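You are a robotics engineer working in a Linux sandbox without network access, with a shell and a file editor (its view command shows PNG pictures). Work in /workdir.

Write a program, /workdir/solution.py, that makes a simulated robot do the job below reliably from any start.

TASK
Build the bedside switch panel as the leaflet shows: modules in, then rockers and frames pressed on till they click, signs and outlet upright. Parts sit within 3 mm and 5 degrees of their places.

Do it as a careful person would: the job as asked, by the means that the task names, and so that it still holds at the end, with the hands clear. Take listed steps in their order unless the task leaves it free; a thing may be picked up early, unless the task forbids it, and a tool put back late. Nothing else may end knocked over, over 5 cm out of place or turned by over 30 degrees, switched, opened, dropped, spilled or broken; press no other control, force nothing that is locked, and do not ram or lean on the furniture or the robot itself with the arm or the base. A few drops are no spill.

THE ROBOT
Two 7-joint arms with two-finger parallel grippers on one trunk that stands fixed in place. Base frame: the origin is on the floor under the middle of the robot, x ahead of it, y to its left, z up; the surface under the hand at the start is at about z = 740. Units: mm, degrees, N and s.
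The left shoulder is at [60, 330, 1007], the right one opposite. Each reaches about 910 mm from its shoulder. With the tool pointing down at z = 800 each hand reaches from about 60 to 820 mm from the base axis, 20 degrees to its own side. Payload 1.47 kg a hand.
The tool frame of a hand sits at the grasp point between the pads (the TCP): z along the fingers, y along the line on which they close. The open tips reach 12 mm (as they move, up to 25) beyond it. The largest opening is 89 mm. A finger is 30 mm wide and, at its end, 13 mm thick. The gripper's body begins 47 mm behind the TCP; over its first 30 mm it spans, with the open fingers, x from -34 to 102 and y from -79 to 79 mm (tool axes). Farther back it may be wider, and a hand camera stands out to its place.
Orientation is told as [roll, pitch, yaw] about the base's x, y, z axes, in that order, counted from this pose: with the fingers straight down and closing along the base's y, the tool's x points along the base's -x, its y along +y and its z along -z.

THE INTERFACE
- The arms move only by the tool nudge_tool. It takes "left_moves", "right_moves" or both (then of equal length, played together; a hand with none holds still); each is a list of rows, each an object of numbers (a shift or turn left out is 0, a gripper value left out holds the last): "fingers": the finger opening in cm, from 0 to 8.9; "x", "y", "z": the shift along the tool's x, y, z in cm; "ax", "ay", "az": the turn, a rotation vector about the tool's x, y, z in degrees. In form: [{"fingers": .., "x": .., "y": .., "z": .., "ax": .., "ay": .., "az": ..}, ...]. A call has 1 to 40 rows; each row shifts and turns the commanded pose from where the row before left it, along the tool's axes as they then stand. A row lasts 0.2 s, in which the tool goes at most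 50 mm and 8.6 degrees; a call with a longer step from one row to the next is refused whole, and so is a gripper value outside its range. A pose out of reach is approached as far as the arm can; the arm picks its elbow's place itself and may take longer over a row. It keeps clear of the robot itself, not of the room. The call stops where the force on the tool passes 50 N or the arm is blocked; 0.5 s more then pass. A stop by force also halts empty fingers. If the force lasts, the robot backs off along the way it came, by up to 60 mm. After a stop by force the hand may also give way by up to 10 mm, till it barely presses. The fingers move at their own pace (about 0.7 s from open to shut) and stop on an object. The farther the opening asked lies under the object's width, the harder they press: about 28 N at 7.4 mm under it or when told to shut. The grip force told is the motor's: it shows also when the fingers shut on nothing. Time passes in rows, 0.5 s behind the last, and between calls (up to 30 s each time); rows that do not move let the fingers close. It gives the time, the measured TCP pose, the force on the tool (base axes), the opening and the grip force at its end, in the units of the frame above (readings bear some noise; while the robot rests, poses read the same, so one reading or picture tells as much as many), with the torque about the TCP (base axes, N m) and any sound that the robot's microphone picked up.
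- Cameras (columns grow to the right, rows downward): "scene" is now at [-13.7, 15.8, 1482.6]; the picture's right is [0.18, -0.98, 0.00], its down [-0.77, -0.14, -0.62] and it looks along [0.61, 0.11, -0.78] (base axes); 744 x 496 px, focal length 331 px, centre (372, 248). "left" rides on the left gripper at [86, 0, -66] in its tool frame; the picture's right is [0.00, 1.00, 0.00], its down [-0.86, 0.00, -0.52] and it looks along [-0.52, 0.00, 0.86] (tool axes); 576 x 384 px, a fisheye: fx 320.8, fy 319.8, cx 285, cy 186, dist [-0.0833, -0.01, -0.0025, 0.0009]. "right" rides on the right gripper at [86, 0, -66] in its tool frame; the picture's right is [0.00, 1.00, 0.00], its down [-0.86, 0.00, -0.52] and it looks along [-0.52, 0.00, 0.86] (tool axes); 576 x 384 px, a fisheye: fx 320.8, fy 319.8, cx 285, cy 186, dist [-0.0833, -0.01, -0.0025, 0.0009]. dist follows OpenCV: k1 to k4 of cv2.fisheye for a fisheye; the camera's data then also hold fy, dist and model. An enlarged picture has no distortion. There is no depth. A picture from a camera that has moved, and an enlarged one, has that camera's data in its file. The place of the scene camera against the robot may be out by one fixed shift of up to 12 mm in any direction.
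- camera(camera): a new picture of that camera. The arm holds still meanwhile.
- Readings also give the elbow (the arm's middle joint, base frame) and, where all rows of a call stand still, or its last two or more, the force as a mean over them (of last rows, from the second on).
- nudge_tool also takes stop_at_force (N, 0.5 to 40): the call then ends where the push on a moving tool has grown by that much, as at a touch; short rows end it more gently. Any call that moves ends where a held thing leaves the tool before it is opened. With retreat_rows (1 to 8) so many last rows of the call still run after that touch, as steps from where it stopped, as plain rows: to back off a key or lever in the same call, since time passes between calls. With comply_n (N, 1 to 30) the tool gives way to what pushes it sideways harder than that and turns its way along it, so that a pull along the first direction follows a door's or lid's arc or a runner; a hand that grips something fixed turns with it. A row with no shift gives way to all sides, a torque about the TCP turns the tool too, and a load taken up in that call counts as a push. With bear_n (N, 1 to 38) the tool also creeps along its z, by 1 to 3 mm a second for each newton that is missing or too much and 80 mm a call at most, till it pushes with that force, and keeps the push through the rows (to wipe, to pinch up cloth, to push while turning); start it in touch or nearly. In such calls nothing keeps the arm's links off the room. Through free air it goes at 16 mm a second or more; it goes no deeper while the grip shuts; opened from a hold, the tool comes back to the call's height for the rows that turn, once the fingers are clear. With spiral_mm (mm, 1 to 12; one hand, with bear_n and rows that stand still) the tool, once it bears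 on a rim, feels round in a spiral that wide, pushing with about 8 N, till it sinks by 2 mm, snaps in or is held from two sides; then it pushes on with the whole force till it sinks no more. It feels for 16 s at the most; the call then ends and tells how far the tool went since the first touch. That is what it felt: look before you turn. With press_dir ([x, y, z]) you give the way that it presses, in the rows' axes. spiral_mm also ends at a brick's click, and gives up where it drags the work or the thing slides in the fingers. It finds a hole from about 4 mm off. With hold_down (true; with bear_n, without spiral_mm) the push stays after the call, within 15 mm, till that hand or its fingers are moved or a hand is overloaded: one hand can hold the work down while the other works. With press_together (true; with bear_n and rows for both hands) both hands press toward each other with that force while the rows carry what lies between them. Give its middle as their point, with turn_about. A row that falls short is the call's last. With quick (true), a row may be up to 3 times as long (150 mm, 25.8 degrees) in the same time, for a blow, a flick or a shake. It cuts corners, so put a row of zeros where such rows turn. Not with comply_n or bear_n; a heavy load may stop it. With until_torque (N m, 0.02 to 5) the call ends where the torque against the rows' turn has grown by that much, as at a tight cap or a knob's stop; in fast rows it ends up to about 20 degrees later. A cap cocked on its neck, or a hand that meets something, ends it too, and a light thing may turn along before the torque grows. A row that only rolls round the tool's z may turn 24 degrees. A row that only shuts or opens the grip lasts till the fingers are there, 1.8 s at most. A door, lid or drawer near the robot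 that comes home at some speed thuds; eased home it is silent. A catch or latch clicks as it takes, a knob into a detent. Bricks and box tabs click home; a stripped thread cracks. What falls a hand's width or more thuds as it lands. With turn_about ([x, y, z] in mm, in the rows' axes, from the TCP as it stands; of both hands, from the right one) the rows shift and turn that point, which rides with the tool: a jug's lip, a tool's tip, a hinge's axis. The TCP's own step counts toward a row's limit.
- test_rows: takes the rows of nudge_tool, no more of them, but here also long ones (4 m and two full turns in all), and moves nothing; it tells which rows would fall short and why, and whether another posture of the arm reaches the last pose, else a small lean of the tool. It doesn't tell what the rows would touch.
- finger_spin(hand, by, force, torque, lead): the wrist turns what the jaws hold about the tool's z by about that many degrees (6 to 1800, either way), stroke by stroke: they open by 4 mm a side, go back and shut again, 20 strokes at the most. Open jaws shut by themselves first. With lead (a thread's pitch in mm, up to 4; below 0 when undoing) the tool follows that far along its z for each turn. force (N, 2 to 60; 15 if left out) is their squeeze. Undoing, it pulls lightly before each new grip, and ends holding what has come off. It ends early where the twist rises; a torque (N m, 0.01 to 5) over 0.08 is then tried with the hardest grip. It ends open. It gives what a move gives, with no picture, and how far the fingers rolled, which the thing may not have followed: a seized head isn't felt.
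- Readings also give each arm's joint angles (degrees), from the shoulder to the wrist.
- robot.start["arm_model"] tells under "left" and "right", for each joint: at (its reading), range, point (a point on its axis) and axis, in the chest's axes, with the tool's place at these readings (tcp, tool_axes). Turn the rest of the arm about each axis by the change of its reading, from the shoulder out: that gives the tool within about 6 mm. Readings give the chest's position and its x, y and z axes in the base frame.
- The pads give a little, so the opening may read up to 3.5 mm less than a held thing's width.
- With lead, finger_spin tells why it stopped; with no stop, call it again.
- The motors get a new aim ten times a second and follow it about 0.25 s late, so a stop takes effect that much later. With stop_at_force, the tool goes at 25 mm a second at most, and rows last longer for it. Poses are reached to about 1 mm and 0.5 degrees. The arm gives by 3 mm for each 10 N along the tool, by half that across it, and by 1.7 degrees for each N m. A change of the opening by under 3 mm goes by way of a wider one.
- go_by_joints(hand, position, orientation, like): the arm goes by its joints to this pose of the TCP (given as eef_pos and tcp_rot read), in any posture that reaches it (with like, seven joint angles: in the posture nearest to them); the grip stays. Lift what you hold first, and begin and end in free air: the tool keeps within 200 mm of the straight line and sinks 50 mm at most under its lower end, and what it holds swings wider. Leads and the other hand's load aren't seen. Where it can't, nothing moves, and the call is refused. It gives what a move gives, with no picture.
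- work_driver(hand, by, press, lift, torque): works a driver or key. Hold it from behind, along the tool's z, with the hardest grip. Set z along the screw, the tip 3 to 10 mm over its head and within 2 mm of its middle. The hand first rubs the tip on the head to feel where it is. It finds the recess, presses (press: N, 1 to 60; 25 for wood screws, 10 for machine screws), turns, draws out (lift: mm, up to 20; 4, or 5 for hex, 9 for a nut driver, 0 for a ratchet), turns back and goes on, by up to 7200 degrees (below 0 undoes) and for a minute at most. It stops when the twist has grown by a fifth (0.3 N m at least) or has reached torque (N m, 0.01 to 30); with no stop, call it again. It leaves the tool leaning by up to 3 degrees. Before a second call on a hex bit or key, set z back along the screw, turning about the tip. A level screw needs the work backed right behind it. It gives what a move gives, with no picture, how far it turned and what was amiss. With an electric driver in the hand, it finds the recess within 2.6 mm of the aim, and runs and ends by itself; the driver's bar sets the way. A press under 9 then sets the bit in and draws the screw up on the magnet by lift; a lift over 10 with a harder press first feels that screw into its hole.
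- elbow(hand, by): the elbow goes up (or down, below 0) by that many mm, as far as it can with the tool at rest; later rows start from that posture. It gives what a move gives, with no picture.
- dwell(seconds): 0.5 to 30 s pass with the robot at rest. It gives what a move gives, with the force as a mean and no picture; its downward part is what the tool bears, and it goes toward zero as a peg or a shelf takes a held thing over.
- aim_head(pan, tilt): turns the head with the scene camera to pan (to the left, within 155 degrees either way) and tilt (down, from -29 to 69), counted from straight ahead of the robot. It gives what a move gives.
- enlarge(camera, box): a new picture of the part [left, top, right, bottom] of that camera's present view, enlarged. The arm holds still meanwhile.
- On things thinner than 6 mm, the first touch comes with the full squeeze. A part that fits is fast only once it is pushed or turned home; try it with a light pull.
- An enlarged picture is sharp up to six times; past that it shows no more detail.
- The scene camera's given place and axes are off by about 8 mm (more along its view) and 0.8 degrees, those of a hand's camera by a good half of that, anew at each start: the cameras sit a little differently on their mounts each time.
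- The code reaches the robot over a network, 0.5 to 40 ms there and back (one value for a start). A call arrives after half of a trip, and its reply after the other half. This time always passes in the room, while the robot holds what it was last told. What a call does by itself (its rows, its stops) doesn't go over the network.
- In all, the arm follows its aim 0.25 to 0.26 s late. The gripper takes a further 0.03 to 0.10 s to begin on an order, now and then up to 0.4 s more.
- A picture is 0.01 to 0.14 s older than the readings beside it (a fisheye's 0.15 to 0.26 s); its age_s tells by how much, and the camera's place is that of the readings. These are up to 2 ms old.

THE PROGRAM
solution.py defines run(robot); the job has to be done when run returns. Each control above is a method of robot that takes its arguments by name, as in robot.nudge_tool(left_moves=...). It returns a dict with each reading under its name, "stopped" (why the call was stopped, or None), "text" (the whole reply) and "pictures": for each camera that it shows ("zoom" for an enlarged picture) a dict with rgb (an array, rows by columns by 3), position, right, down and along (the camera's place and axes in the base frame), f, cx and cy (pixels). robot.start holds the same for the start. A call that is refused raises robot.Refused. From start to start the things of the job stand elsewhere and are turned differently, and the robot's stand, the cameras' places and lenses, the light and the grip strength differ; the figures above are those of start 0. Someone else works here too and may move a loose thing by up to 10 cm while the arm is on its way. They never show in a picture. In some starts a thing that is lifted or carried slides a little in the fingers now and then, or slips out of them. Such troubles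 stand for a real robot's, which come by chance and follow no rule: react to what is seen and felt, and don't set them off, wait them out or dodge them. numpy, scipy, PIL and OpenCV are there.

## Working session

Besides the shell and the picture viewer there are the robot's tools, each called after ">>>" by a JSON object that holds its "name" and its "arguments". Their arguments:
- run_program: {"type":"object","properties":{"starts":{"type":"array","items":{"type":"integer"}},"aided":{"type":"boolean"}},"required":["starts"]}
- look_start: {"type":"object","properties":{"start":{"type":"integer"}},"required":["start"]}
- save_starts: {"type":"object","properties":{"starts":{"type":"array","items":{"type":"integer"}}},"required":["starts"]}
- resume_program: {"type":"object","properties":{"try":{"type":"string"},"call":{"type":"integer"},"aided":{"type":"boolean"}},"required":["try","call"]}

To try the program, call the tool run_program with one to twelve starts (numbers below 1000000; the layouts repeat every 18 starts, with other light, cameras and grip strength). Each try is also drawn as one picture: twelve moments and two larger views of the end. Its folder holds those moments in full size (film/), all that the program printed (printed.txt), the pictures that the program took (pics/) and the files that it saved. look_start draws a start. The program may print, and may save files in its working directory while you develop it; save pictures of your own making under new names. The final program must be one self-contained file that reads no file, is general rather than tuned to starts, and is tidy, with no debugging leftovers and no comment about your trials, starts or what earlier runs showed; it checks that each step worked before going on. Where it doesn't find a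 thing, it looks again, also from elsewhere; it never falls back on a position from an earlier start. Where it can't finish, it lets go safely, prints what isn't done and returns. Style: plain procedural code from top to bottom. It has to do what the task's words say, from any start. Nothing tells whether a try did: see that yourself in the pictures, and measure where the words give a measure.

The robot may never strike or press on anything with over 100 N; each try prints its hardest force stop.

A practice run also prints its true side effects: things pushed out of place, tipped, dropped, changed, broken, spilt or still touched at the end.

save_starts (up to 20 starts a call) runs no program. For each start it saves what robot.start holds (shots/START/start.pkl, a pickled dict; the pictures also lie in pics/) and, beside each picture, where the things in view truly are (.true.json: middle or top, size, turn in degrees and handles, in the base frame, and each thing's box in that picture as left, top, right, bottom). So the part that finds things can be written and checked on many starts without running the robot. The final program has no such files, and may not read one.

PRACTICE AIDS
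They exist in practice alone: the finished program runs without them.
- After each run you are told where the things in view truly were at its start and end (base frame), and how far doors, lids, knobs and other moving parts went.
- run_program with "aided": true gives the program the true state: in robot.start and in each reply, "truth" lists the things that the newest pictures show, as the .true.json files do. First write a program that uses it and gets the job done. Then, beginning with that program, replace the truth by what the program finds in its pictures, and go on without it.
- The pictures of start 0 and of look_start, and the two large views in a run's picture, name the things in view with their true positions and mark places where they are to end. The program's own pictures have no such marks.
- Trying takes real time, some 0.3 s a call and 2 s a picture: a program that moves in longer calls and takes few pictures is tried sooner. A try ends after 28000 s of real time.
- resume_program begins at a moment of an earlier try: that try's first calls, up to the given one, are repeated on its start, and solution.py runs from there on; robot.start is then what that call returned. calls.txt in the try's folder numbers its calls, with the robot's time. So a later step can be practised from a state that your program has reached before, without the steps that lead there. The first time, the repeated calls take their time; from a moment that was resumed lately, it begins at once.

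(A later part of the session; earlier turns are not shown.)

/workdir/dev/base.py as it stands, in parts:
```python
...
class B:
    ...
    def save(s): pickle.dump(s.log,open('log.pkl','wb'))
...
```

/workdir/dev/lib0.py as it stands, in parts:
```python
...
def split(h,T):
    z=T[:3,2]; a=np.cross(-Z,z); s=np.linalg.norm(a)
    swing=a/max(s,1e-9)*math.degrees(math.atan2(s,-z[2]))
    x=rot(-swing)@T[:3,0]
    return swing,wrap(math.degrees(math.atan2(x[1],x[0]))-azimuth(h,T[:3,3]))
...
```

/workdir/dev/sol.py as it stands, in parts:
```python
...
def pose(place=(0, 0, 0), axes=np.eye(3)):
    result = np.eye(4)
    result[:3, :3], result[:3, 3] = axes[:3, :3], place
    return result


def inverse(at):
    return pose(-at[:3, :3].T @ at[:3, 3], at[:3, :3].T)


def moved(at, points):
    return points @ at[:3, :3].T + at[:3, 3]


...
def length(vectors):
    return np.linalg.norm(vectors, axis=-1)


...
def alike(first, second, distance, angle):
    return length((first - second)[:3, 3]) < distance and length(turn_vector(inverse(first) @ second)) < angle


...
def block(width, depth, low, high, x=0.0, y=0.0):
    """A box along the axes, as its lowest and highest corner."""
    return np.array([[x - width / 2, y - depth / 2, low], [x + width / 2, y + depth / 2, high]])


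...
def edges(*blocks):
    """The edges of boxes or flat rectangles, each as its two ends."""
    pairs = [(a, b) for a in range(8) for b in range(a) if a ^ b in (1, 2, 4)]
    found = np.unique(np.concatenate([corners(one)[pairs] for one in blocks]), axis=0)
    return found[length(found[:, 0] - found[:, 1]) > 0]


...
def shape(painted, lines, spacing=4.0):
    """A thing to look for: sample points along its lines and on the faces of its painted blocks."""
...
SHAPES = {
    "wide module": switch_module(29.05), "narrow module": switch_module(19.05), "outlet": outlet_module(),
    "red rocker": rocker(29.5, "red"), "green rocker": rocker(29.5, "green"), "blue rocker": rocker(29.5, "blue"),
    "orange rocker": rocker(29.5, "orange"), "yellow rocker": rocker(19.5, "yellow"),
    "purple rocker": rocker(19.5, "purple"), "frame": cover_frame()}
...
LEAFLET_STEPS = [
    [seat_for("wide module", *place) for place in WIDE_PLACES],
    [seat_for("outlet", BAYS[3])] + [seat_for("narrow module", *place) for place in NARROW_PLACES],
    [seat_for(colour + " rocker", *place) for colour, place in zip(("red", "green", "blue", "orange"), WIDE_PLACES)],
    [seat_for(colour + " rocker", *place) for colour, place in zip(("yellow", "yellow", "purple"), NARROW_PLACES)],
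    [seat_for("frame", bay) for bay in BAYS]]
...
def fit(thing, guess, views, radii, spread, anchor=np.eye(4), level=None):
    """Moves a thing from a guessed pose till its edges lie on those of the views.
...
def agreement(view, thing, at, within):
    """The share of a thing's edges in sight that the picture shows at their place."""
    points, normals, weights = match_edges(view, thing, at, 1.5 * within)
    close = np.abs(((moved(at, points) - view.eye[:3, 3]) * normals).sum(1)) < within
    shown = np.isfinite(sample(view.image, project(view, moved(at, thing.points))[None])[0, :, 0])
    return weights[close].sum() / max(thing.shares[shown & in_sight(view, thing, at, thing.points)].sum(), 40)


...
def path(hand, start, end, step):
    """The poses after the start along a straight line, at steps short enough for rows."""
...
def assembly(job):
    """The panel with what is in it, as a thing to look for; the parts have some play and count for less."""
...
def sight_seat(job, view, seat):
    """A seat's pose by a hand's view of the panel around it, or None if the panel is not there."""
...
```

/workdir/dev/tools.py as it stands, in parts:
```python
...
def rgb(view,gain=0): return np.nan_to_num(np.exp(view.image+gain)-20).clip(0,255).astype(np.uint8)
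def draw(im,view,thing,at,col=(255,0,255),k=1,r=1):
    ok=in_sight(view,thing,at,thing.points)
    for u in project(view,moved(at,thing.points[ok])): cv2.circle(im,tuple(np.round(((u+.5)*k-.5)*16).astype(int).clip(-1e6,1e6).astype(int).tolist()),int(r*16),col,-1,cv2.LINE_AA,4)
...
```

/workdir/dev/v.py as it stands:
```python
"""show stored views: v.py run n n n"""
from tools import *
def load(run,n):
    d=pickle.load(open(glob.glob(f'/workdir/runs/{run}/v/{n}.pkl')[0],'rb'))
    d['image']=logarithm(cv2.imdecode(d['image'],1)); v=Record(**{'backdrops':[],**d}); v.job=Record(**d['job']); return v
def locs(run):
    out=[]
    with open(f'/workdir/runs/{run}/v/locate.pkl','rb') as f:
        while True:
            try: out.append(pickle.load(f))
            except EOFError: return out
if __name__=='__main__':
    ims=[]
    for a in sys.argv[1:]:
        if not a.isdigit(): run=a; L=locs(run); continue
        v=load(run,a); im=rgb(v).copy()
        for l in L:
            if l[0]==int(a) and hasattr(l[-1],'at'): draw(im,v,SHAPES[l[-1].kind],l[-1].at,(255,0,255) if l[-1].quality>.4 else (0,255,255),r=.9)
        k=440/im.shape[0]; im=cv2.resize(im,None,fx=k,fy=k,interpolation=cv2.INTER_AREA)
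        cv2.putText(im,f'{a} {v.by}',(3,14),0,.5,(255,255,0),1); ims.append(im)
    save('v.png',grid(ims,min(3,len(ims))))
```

View /workdir/pics/v.png

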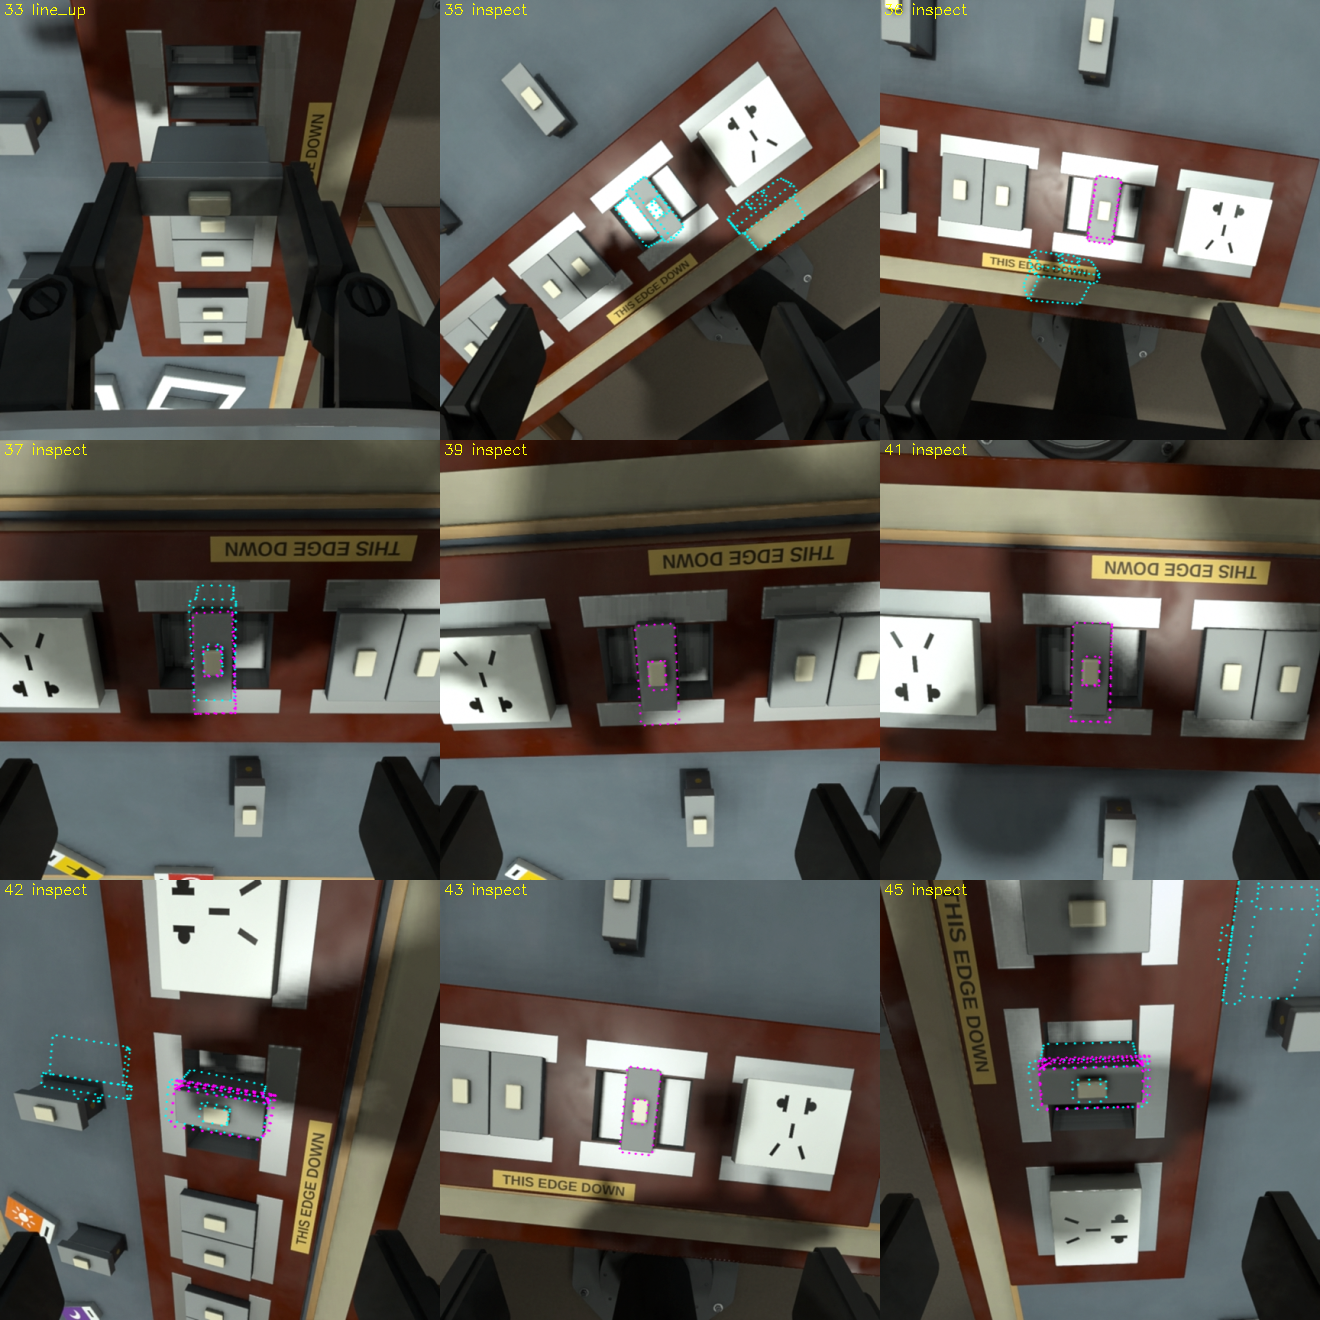

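```bash
cd /workdir; awk '/held v 27/{p=1} p{print} /END wide/{if(p) exit}' runs/025_start39/log.txt | grep -v "reach 10 \|lower left" | cut -c1-170 | head -60;  grep -B14 -A16 "NOTE seat not seen" runs/025_start48/log.txt | cut -c1-170;  grep -B6 -A3 "NOTE take failed" runs/025_start51/log.txt | cut -c1-170
```

```text
 231.7 c164   held v 27 [-0.5  0.5  0. ] r[-0.1  1.7  0.4] q0.59 in tool [ 5.4 -0.1 48.9]
 231.7 c164   seat [-0.2  0.2  0. ] r[ 0.  0. -0.] a0.86 MISS [-0.5  0.4 23.3] r[-0.1  1.7  0.4]
 237.9 c169     nudge_tool ['stopped in row 10 (right hand): TOUCH'] F [0.8, 0.8, 2.9] op 40.7
 237.9 c169   press False [-1.1  1.1  6.4] r[0.4 0.1 0.1]
 237.9 c169 NOTE press failed wide module
 239.6 c170 NOTE DROP wide module [430.3 116.8 830.9] y91 u[  -1   -6 -100]
 244.0 c175   locate v 28 wide module 1 reach 80 -> wide module [495.8 208.3 779.3] y150 u[ 93  13 -35] q0.21 a0.34 9.2s
 244.0 c175   locate v 28 wide module 1 reach 80 -> wide module [427.  119.4 809.3] y91 u[ 31  -4 -95] q0.38 a0.68 8.8s
 244.0 c175 NOTE doubt wide module v 28
 265.2 c178   locate v 29 wide module 1 reach 80 -> wide module [519.5  70.6 784.4] y52 u[-15 -29 -95] q0.11 a0.20 6.0s
 265.2 c178   locate v 29 wide module 1 reach 80 -> wide module [430.3 120.4 812.4] y90 u[  -4   -6 -100] q0.52 a0.77 6.7s
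 265.2 c178 NOTE doubt wide module v 29
 283.2 c182   locate v 30 wide module 1 reach 80 -> wide module [376.2 186.4 813.1] y176 u[  5  18 -98] q0.17 a0.36 5.8s
 283.2 c182   locate v 30 wide module 1 reach 80 -> wide module [430.  119.2 812. ] y90 u[  -1   -2 -100] q0.61 a0.89 5.9s
 283.2 c182  examine True wide module [430.  119.2 812. ] y90 u[  -1   -2 -100] moved [-0.2  3.5 34. ]
 283.2 c182  plan wide module right w48/58  roll-140 tilt-14 -> roll0 tilt49 [ 575.9 -145.   764.5] y-160 u[94 34  0] 0.7s
 298.9 c185   locate v 31 wide module 1 reach 14 -> wide module [430.   98.1 796.9] y89 u[-1 97 25] q0.35 a0.70 1.3s
 298.9 c185   locate v 31 wide module 2 reach 15 -> narrow module [429.9 109.4 812.5] y-89 u[  -5    8 -100] q0.48 a0.78 4.7s
 298.9 c185   locate v 31 wide module 1 reach 80 -> wide module [492.3  98.8 812.6] y-168 u[ -6  12 -99] q0.18 a0.24 6.6s
 298.9 c185   locate v 31 wide module 1 reach 80 -> wide module [431.3 124.  763.5] y86 u[ -6 -28  96] q0.40 a0.75 6.8s
 298.9 c185 NOTE doubt wide module v 31
 324.2 c188   locate v 32 wide module 1 reach 14 -> wide module [422.9 121.1 772.3] y90 u[20 -6 98] q0.35 a0.69 2.0s
 324.2 c188   locate v 32 wide module 2 reach 15 -> wide module [428.5 118.9 758.2] y90 u[  4  -1 100] q0.70 a0.98 6.9s
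 324.2 c188  examine True wide module [428.5 118.9 758.2] y90 u[  4  -1 100] moved [ -1.5  -0.3 -53.8]
 324.2 c188  plan wide module right w48/60  roll40 tilt1 -> roll40 tilt0 SEAT 0.2s
 335.8 c191   locate v 33 wide module 2 reach 14 -> wide module [427.3 113.1 771.5] y90 u[ 4 34 94] q0.30 a0.72 1.9s
 335.8 c191   locate v 33 wide module 2 reach 15 -> narrow module [420.3 112.4 781.6] y91 u[30 45 84] q0.34 a0.60 4.5s
 335.8 c191   locate v 33 wide module 1 reach 80 -> wide module [496.1 142.3 812.6] y-108 u[-18 -29 -94] q0.21 a0.30 6.3s
 335.8 c191   locate v 33 wide module 1 reach 80 -> wide module [425.1 114.6 773.5] y88 u[11 33 94] q0.31 a0.72 5.7s
 335.8 c191 NOTE doubt wide module v 33
 356.8 c194   locate v 34 wide module 2 reach 14 -> wide module [431.5 121.9 769.1] y91 u[ -3  -6 100] q0.39 a0.86 2.2s
 356.8 c194  examine True wide module [431.5 121.9 769.1] y91 u[ -3  -6 100] moved [ 2.9  3.  10.9]
 356.8 c194  plan wide module right w48/60  roll40 tilt3 -> roll40 tilt0 SEAT 0.1s
 365.8 c200  take False off [-0.1 -0.1 40.5] op 60.8
 365.8 c200 NOTE take failed wide module
 365.8 c200  plan wide module right w48/60  roll40 tilt3 -> roll40 tilt0 SEAT 0.1s
 368.7 c204   locate v 35 wide module 2 reach 14 -> wide module [435.  116.4 776.3] y89 u[-17  28  95] q0.27 a0.66 1.9s
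 368.7 c204   locate v 35 wide module 2 reach 15 -> wide module [430.6 126.6 803.2] y-90 u[ -7 -36 -93] q0.45 a0.82 4.4s
 368.7 c204   locate v 35 wide module 1 reach 80 -> wide module [504.3  78.1 812.5] y178 u[-42  -5 -91] q0.12 a0.33 6.1s
 368.7 c204   locate v 35 wide module 1 reach 80 -> wide module [434.4 116.4 774.4] y91 u[-14  28  95] q0.24 a0.73 6.7s
 368.7 c204 NOTE doubt wide module v 35
 390.3 c207   locate v 36 wide module 1 reach 14 -> wide module [428.7 121.4 817.6] y-89 u[   5   -7 -100] q0.53 a0.88 1.3s
 390.3 c207  examine True wide module [428.7 121.4 817.6] y-89 u[   5   -7 -100] moved [-2.7 -0.5 48.5]
 390.3 c207  plan wide module right w48/58  roll-139 tilt-14 -> roll0 tilt46 [ 575.9 -145.   764.5] y20 u[94 34  0] 0.8s
 398.4 c210   locate v 37 wide module 1 reach 14 -> wide module [425.  116.5 785.2] y90 u[ 13 -35  93] q0.31 a0.72 2.4s
 398.4 c210   locate v 37 wide module 2 reach 15 -> narrow module [428.9 109.5 812.8] y-88 u[-11   7 -99] q0.43 a0.80 6.7s
 398.4 c210   locate v 37 wide module 1 reach 80 -> wide module [509.7  49.5 784.9] y-2 u[ -6 -22 -97] q0.28 a0.17 7.0s
 398.4 c210   locate v 37 wide module 1 reach 80 -> wide module [428.1 121.2 758.7] y91 u[  4 -13  99] q0.43 a0.92 6.9s
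 398.4 c210  examine True wide module [428.1 121.2 758.7] y91 u[  4 -13  99] moved [ -0.6  -0.2 -58.9]
 398.4 c210  plan wide module right w48/60  roll-139 tilt-7 -> roll-140 tilt0 SEAT 0.1s
 426.4 c214  take True off [ 0.5 -0.1  0.2] op 49.1
 431.0 c218   held v 38 [ 2.2  0.4 -3.6] r[ 0.7 -7.5  0.6] q0.48 in tool [-2.3 -0.4 51.8]
 431.0 c218   seat [0.9 0.2 0. ] r[ 0.   0.  -0.1] a0.97 MISS [ 1.9  0.2 57.8] r[ 0.5 -7.5  0.8]
 437.7 c226   held v 39 [-0.   0.5  0.1] r[ 0.5  0.3 -0.4] q0.69 in tool [-2.6 -0.8 51.8]
 437.7 c226   seat [ 0.2 -0.   0. ] r[0.  0.  0.1] a0.96 MISS [-0.5  0.1 23.7] r[ 0.4  0.3 -0.4]
 440.9 c227   press True [-1.2  0.3 -0.8] r[ 0.2  0.3 -0.3]
 445.3 c232   seat [-0.1 -0.1  0. ] r[ 0.  0. -0.] a0.98 
 445.3 c232   sits True [ 0.3 -0.4 -0.1] r[-0.7 -0.8 -0.1] a1.00
 445.3 c232 == END wide module True real 872 cpu 199
 802.8 c599 == END purple rocker True real 1333 cpu 126
 802.8 c599 == FILL frame -133.5
 802.8 c599  plan frame left w86/89  roll113 tilt0 -> roll114 tilt0 SEAT 0.1s
 808.4 c604   locate v 80 frame 1 reach 14 -> frame [488.2 339.7 749.2] y114 u[  0   0 100] q0.79 a0.97 1.0s
 808.4 c604  examine True frame [488.2 339.7 749.2] y114 u[  0   0 100] moved [ 0.8  0.9 -1.7]
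 808.4 c604  plan frame left w86/89  roll112 tilt0 -> roll114 tilt0 SEAT 0.1s
 813.8 c607    lower left 0.2 xy [0.6 0.4]
 818.1 c612    lower left 0.2 xy [ 0.2 -0.1]
 819.5 c613  take True off [ 0.1 -0.1  0.4] op 85.9
 823.8 c617   held v 81 [ 0.4  0.2 -0.1] r[-0.2 -0.4  0.1] q0.56 in tool [-0.3  0.2 15.3]
 823.8 c617   seat [ 0.4 -0.1  0. ] r[ 0.  0. -0.] a0.61 MISS [-1.  -0.  45.7] r[-0.2 -0.4  0.1]
 827.5 c619    lower left -0.2 xy [ 0.4 -0. ]
 830.0 c623   held v 82 [-0.2  0.1 -0. ] r[-0.2 -0.1 -0.1] q0.60 in tool [-0.1  0.2 15.3]
 830.0 c623   seat None a0.45 
 830.0 c623 NOTE seat not seen v 82
 830.0 c623 NOTE line_up refused frame
 838.3 c626    lower left 0.7 xy [ 0.4 -0.1]
 840.0 c627     nudge_tool ['stopped in row 6 (left hand): TOUCH'] F [-0.7, 0.0, 0.4] op 85.9
 840.0 c627    lower left 5.1 xy [0.4 0.1]
 842.4 c629  put down frame [491.8 325.3 750. ] y179 u[  0   0 100]
 847.7 c643 head view 83
 847.7 c643  plan frame left w86/89  roll0 tilt0 -> roll-66 tilt0 SEAT 0.1s
 855.5 c648   locate v 84 frame 1 reach 14 -> frame [492.6 325.2 749.5] y-0 u[  0   0 100] q0.73 a1.00 0.7s
 855.5 c648  examine True frame [492.6 325.2 749.5] y-0 u[  0   0 100] moved [ 0.8 -0.1 -0.5]
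 855.5 c648  plan frame left w86/89  roll0 tilt-0 -> roll-66 tilt0 SEAT 0.1s
 859.9 c651    lower left 0.3 xy [-0.2  0.6]
 862.7 c654    lower left 0.2 xy [0.3 0.3]
 864.1 c655  take True off [0.4 0.4 0.6] op 85.9
 869.1 c659   held v 85 [-0.3 -0.5  0.1] r[ 0.2 -0.  -0.1] q0.67 in tool [-1.1  0.4 16.1]
 869.1 c659   seat [0.3 0.1 0. ] r[ 0.   0.  -0.1] a1.00 MISS [-1.  -0.3 44.8] r[ 0.2 -0.   0.2]
 871.8 c661    lower left -0.0 xy [0.2 0.6]
 834.1 c666  examine True frame [ 376.3 -224.7  747.9] y84 u[-11  -8  99] moved [ 0.3 -0.5 -0.3]
 834.1 c666  plan frame right w86/89  roll65 tilt5 -> roll48 tilt0 SEAT 0.1s
 839.6 c669    lower left -0.0 xy [-1. -0.]
 841.7 c671     nudge_tool ['stopped in row 3 (right hand): TOUCH'] F [-0.8, -0.6, 0.5] op 88.8
 841.7 c671    lower left 2.8 xy [0.1 0.4]
 845.5 c674  take False off [-1.   0.1 43.3] op 88.9
 845.5 c674 NOTE take failed frame
 845.5 c674  plan frame right w86/89  roll65 tilt5 -> roll48 tilt0 SEAT 0.1s
 848.3 c678   locate v 90 frame 1 reach 14 -> frame [ 377.1 -223.1  748.1] y85 u[-11  -8  99] q0.73 a0.98 1.3s
 848.3 c678  examine True frame [ 377.1 -223.1  748.1] y85 u[-11  -8  99] moved [0.8 1.6 0.2]
 848.3 c678  plan frame right w86/89  roll66 tilt5 -> roll48 tilt0 SEAT 0.1s
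 853.6 c681    lower left 0.2 xy [-1.2  0.3]
 858.1 c686     nudge_tool ['stopped in row 4 (right hand): TOUCH'] F [-0.2, -0.1, 1.8] op 88.9
 858.1 c686    lower left 2.3 xy [0.6 0.1]
 861.9 c689  take False off [-0.3  0.  41.5] op 88.6
 861.9 c689 NOTE take failed frame
 861.9 c689  plan frame left w86/89  roll-35 tilt-5 -> roll-49 tilt0 SEAT 0.1s
 875.9 c699   locate v 91 frame 1 reach 14 -> frame [ 378.8 -221.8  748.9] y86 u[-12  -9  99] q0.70 a0.98 1.4s
 875.9 c699  examine True frame [ 378.8 -221.8  748.9] y86 u[-12  -9  99] moved [1.6 1.3 0.8]
```

```bash
cd /workdir/dev; python3 v.py 025_start39 28 29 31 025_start48 81 82 83
```

```text
(no output)
```

View /workdir/pics/v.png

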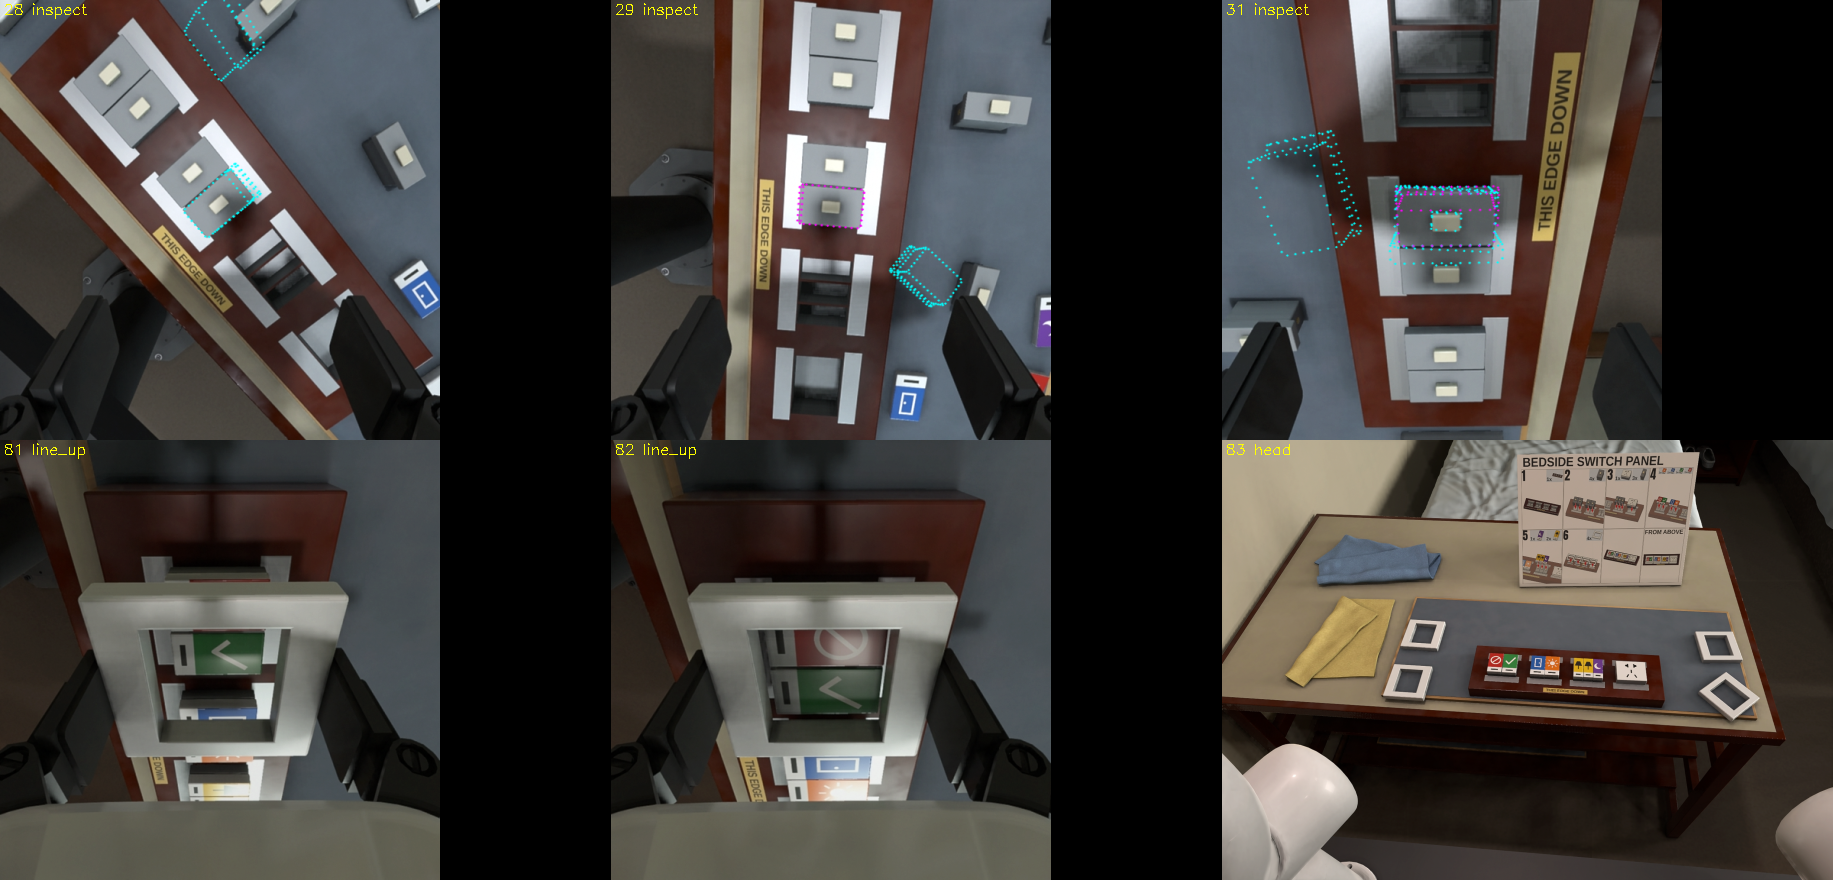

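```bash
cd /workdir/dev; cat > t43.py <<'EOF'
from v import *
import sol,os
cv2.setNumThreads(1)
SEATS=LEAFLET_STEPS[0]+LEAFLET_STEPS[1]
def test(v,seat,done):
    job=Record(**vars(v.job)); job.done=[s for s in done if s is not seat]; thing=SHAPES[seat.kind]
    fingers=v.fingers; v.screens=fingers+[(job.panel@seat.at,thing.hull)]
    place=sight_seat(job,v,seat)
    if place is None: return None
    v.screens=fingers+[(place@inverse(seat.at),assembly(job).blocks)]
    at=fit(thing,place,[v],(2,1.2,.8,.5),(1,1,2,1,1,1),pose(Z*30))
    mark=Record(**{**vars(thing),'shares':thing.shares*(thing.points[:,2]>thing.hull[-1,0,2]+1)*((np.abs(thing.points[:,:2])<20).all(1))*2})
    return agreement(v,thing,at,.7),agreement(v,mark,at,.7),alike(at@pose(Z*30),place@pose(Z*30),2.2,4)
def one(a):
    run,n,filled=a
    v=load(run,n); v.fingers=v.screens[:1]
    done=[s for s in SEATS if any(d.kind==s.kind and abs(d.at[0,3]-s.at[0,3])<1 for d in v.job.done)]
    own=min(SEATS,key=lambda s:length(moved(v.job.panel@s.at,Z*27)[:2]-v.spot[:2])); done=done+[own]
    out=[]
    for s in SEATS:
        if length((v.job.panel@s.at)[:2,3]-v.spot[:2])<(60 if v.by=='sits_well' else 100):
            r=test(v,s,done)
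            if r: out.append((run,n,s.kind,any(s is d for d in done),s is own,*r))
    return out
if __name__=='__main__':
    import multiprocessing as mp
    J=[('025_start46',n,1) for n in range(35,47)]+[('025_start39',n,1) for n in range(28,38)]
    for p in glob.glob('/workdir/runs/025*/v/[0-9]*.pkl'):
        if pickle.load(open(p,'rb'))['by']=='sits_well': J.append((p.split('/')[3],int(os.path.basename(p)[:-4]),1))
    R=sum(mp.Pool(2).map(one,J),[])
    for name,sel in (('own',lambda r:r[4]),('filled',lambda r:r[3] and not r[4]),('empty',lambda r:not r[3])):
        A=np.array([r[5:] for r in R if sel(r)],float); print(name,len(A),'a',np.percentile(A[:,0],(0,5,50,95,100)),'mark',np.percentile(A[:,1],(0,5,50,95,100)),'alike',A[:,2].mean().round(2))
    for r in R:
        if r[4] and (r[5]<.75 or r[6]<.6 or not r[7]) or not r[3] and (r[5]>.55 or r[6]>.4): print(r[:5],np.round(r[5:],2))
EOF
export OMP_NUM_THREADS=1; python3 t43.py; python3 -c "
from v import *
ims=[]
for run,n in (('025_start48',82),('025_start46',33),('025_start42',92)):
    v=load(run,n); im=rgb(v,.5).copy(); v.screens=[]; draw(im,v,shape([],edges(block(68,110,-60,-47))),v.tool); ims.append(cv2.resize(im,(450,450)))
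save('v.png',np.hstack(ims))"
```

```text
own 70 a [0.85 0.92 0.98 1.   1.  ] mark [0.69 0.74 1.   1.   1.  ] alike 1.0
filled 88 a [0.8  0.87 0.98 1.   1.  ] mark [0.47 0.73 1.   1.   1.  ] alike 0.98
empty 96 a [0.13 0.23 0.4  0.6  0.84] mark [0.   0.02 0.32 0.69 0.82] alike 0.99
('025_start46', 37, 'narrow module', False, False) [0.55 0.57 1.  ]
('025_start46', 37, 'narrow module', False, False) [0.47 0.53 1.  ]
('025_start46', 38, 'narrow module', False, False) [0.59 0.73 1.  ]
('025_start46', 39, 'narrow module', False, False) [0.84 0.8  1.  ]
('025_start46', 39, 'narrow module', False, False) [0.49 0.68 1.  ]
('025_start46', 40, 'narrow module', False, False) [0.57 0.69 1.  ]
('025_start46', 40, 'narrow module', False, False) [0.46 0.65 1.  ]
('025_start46', 41, 'narrow module', False, False) [0.54 0.68 1.  ]
('025_start46', 41, 'narrow module', False, False) [0.44 0.44 1.  ]
('025_start46', 42, 'narrow module', False, False) [0.51 0.48 1.  ]
('025_start46', 44, 'narrow module', False, False) [0.6  0.53 1.  ]
('025_start46', 45, 'narrow module', False, False) [0.53 0.56 1.  ]
('025_start46', 46, 'narrow module', False, False) [0.52 0.65 1.  ]
('025_start39', 29, 'narrow module', False, False) [0.28 0.53 1.  ]
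('025_start39', 30, 'narrow module', False, False) [0.2  0.58 1.  ]
('025_start39', 31, 'narrow module', False, False) [0.62 0.52 1.  ]
('025_start39', 31, 'narrow module', False, False) [0.39 0.49 1.  ]
('025_start39', 32, 'narrow module', False, False) [0.46 0.48 1.  ]
('025_start39', 32, 'narrow module', False, False) [0.48 0.61 1.  ]
('025_start39', 34, 'narrow module', False, False) [0.42 0.52 1.  ]
('025_start39', 34, 'narrow module', False, False) [0.37 0.46 1.  ]
('025_start39', 36, 'narrow module', False, False) [0.34 0.69 1.  ]
('025_start39', 36, 'narrow module', False, False) [0.3  0.58 1.  ]
('025_start39', 37, 'narrow module', False, False) [0.63 0.61 1.  ]
('025_start39', 40, 'narrow module', False, False) [0.43 0.6  1.  ]
('025_start51', 39, 'narrow module', False, False) [0.58 0.09 1.  ]
('025_start51', 30, 'narrow module', False, False) [0.25 0.7  1.  ]
('025_start51', 46, 'narrow module', False, False) [0.22 0.65 1.  ]
('025_start53', 31, 'narrow module', False, False) [0.54 0.49 1.  ]
('025_start53', 47, 'narrow module', False, False) [0.51 0.52 1.  ]
('025_start46', 52, 'narrow module', False, False) [0.66 0.37 1.  ]
('025_start46', 18, 'wide module', False, False) [0.44 0.82 1.  ]
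('025_start48', 31, 'narrow module', False, False) [0.39 0.51 1.  ]
('025_start48', 41, 'narrow module', False, False) [0.65 0.35 1.  ]
('025_start48', 47, 'narrow module', False, False) [0.53 0.62 1.  ]
('025_start42', 14, 'wide module', False, False) [0.56 0.55 1.  ]
```

View /workdir/pics/v.png

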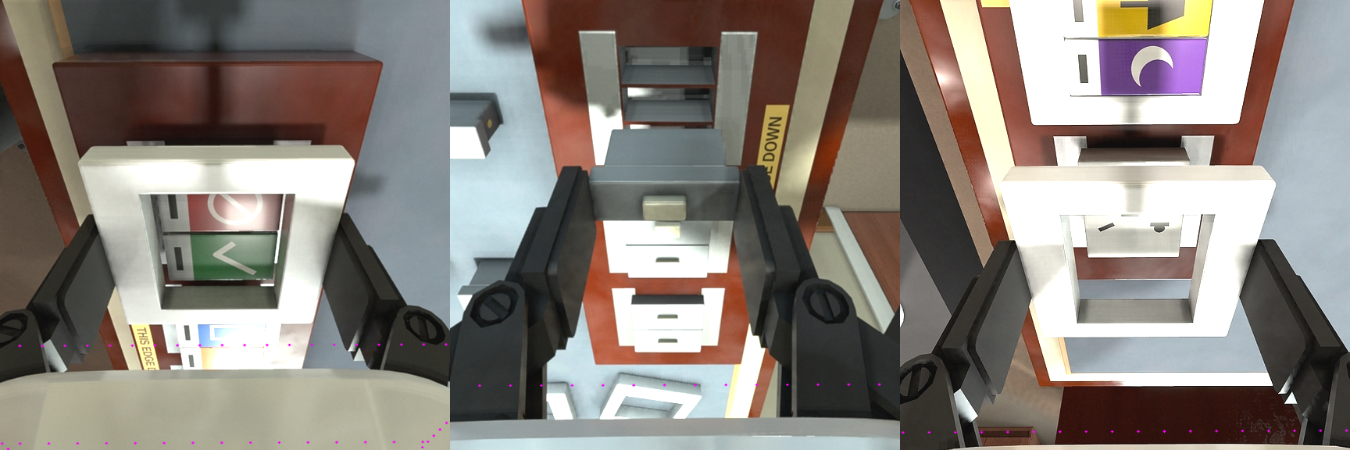

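```bash
cd /workdir; ls; ls src dev; wc -l src/*; cat solution.py | head -50
```

```text
__pycache__
dev
pics
runs
shots
solution.py
src
start0
dev:
__pycache__
base.py
build.sh
cal0.py
crops.py
dims.py
drop.txt
ed.py
ends.py
final.sh
fk.py
leaf.py
lib0.py
mont.py
mos.py
p.sh
press.py
r2.py
rect.py
sol.py
sol_024.py
solution_wrap.py
t1.py
t10.py
t11.py
t12.py
t13.py
t14.py
t15.py
t16.py
t17.py
t18.py
t19.py
t2.py
t20.py
t21.py
t22.py
t23.py
t24.py
t25.py
t26.py
t27.py
t28.py
t29.py
t3.py
t30.py
t31.py
t32.py
t33.py
t34.py
t35.py
t36.py
t37.py
t38.py
t39.py
t4.py
t40.py
t41.py
t42.py
t43.py
t5.py
t6.py
t7.py
t8.py
t9.py
tools.py
v.py
wrap.py

src:
01_head.py
02_models.py
03_vision.py
04_find.py
05_arms.py
06_look.py
07_plan.py
08_handle.py
09_job.py
  114 src/01_head.py
  111 src/02_models.py
  161 src/03_vision.py
  358 src/04_find.py
  141 src/05_arms.py
  238 src/06_look.py
  272 src/07_plan.py
  313 src/08_handle.py
  155 src/09_job.py
 1863 total
import sys
sys.path.insert(0,'/workdir/dev')
from wrap import run
```

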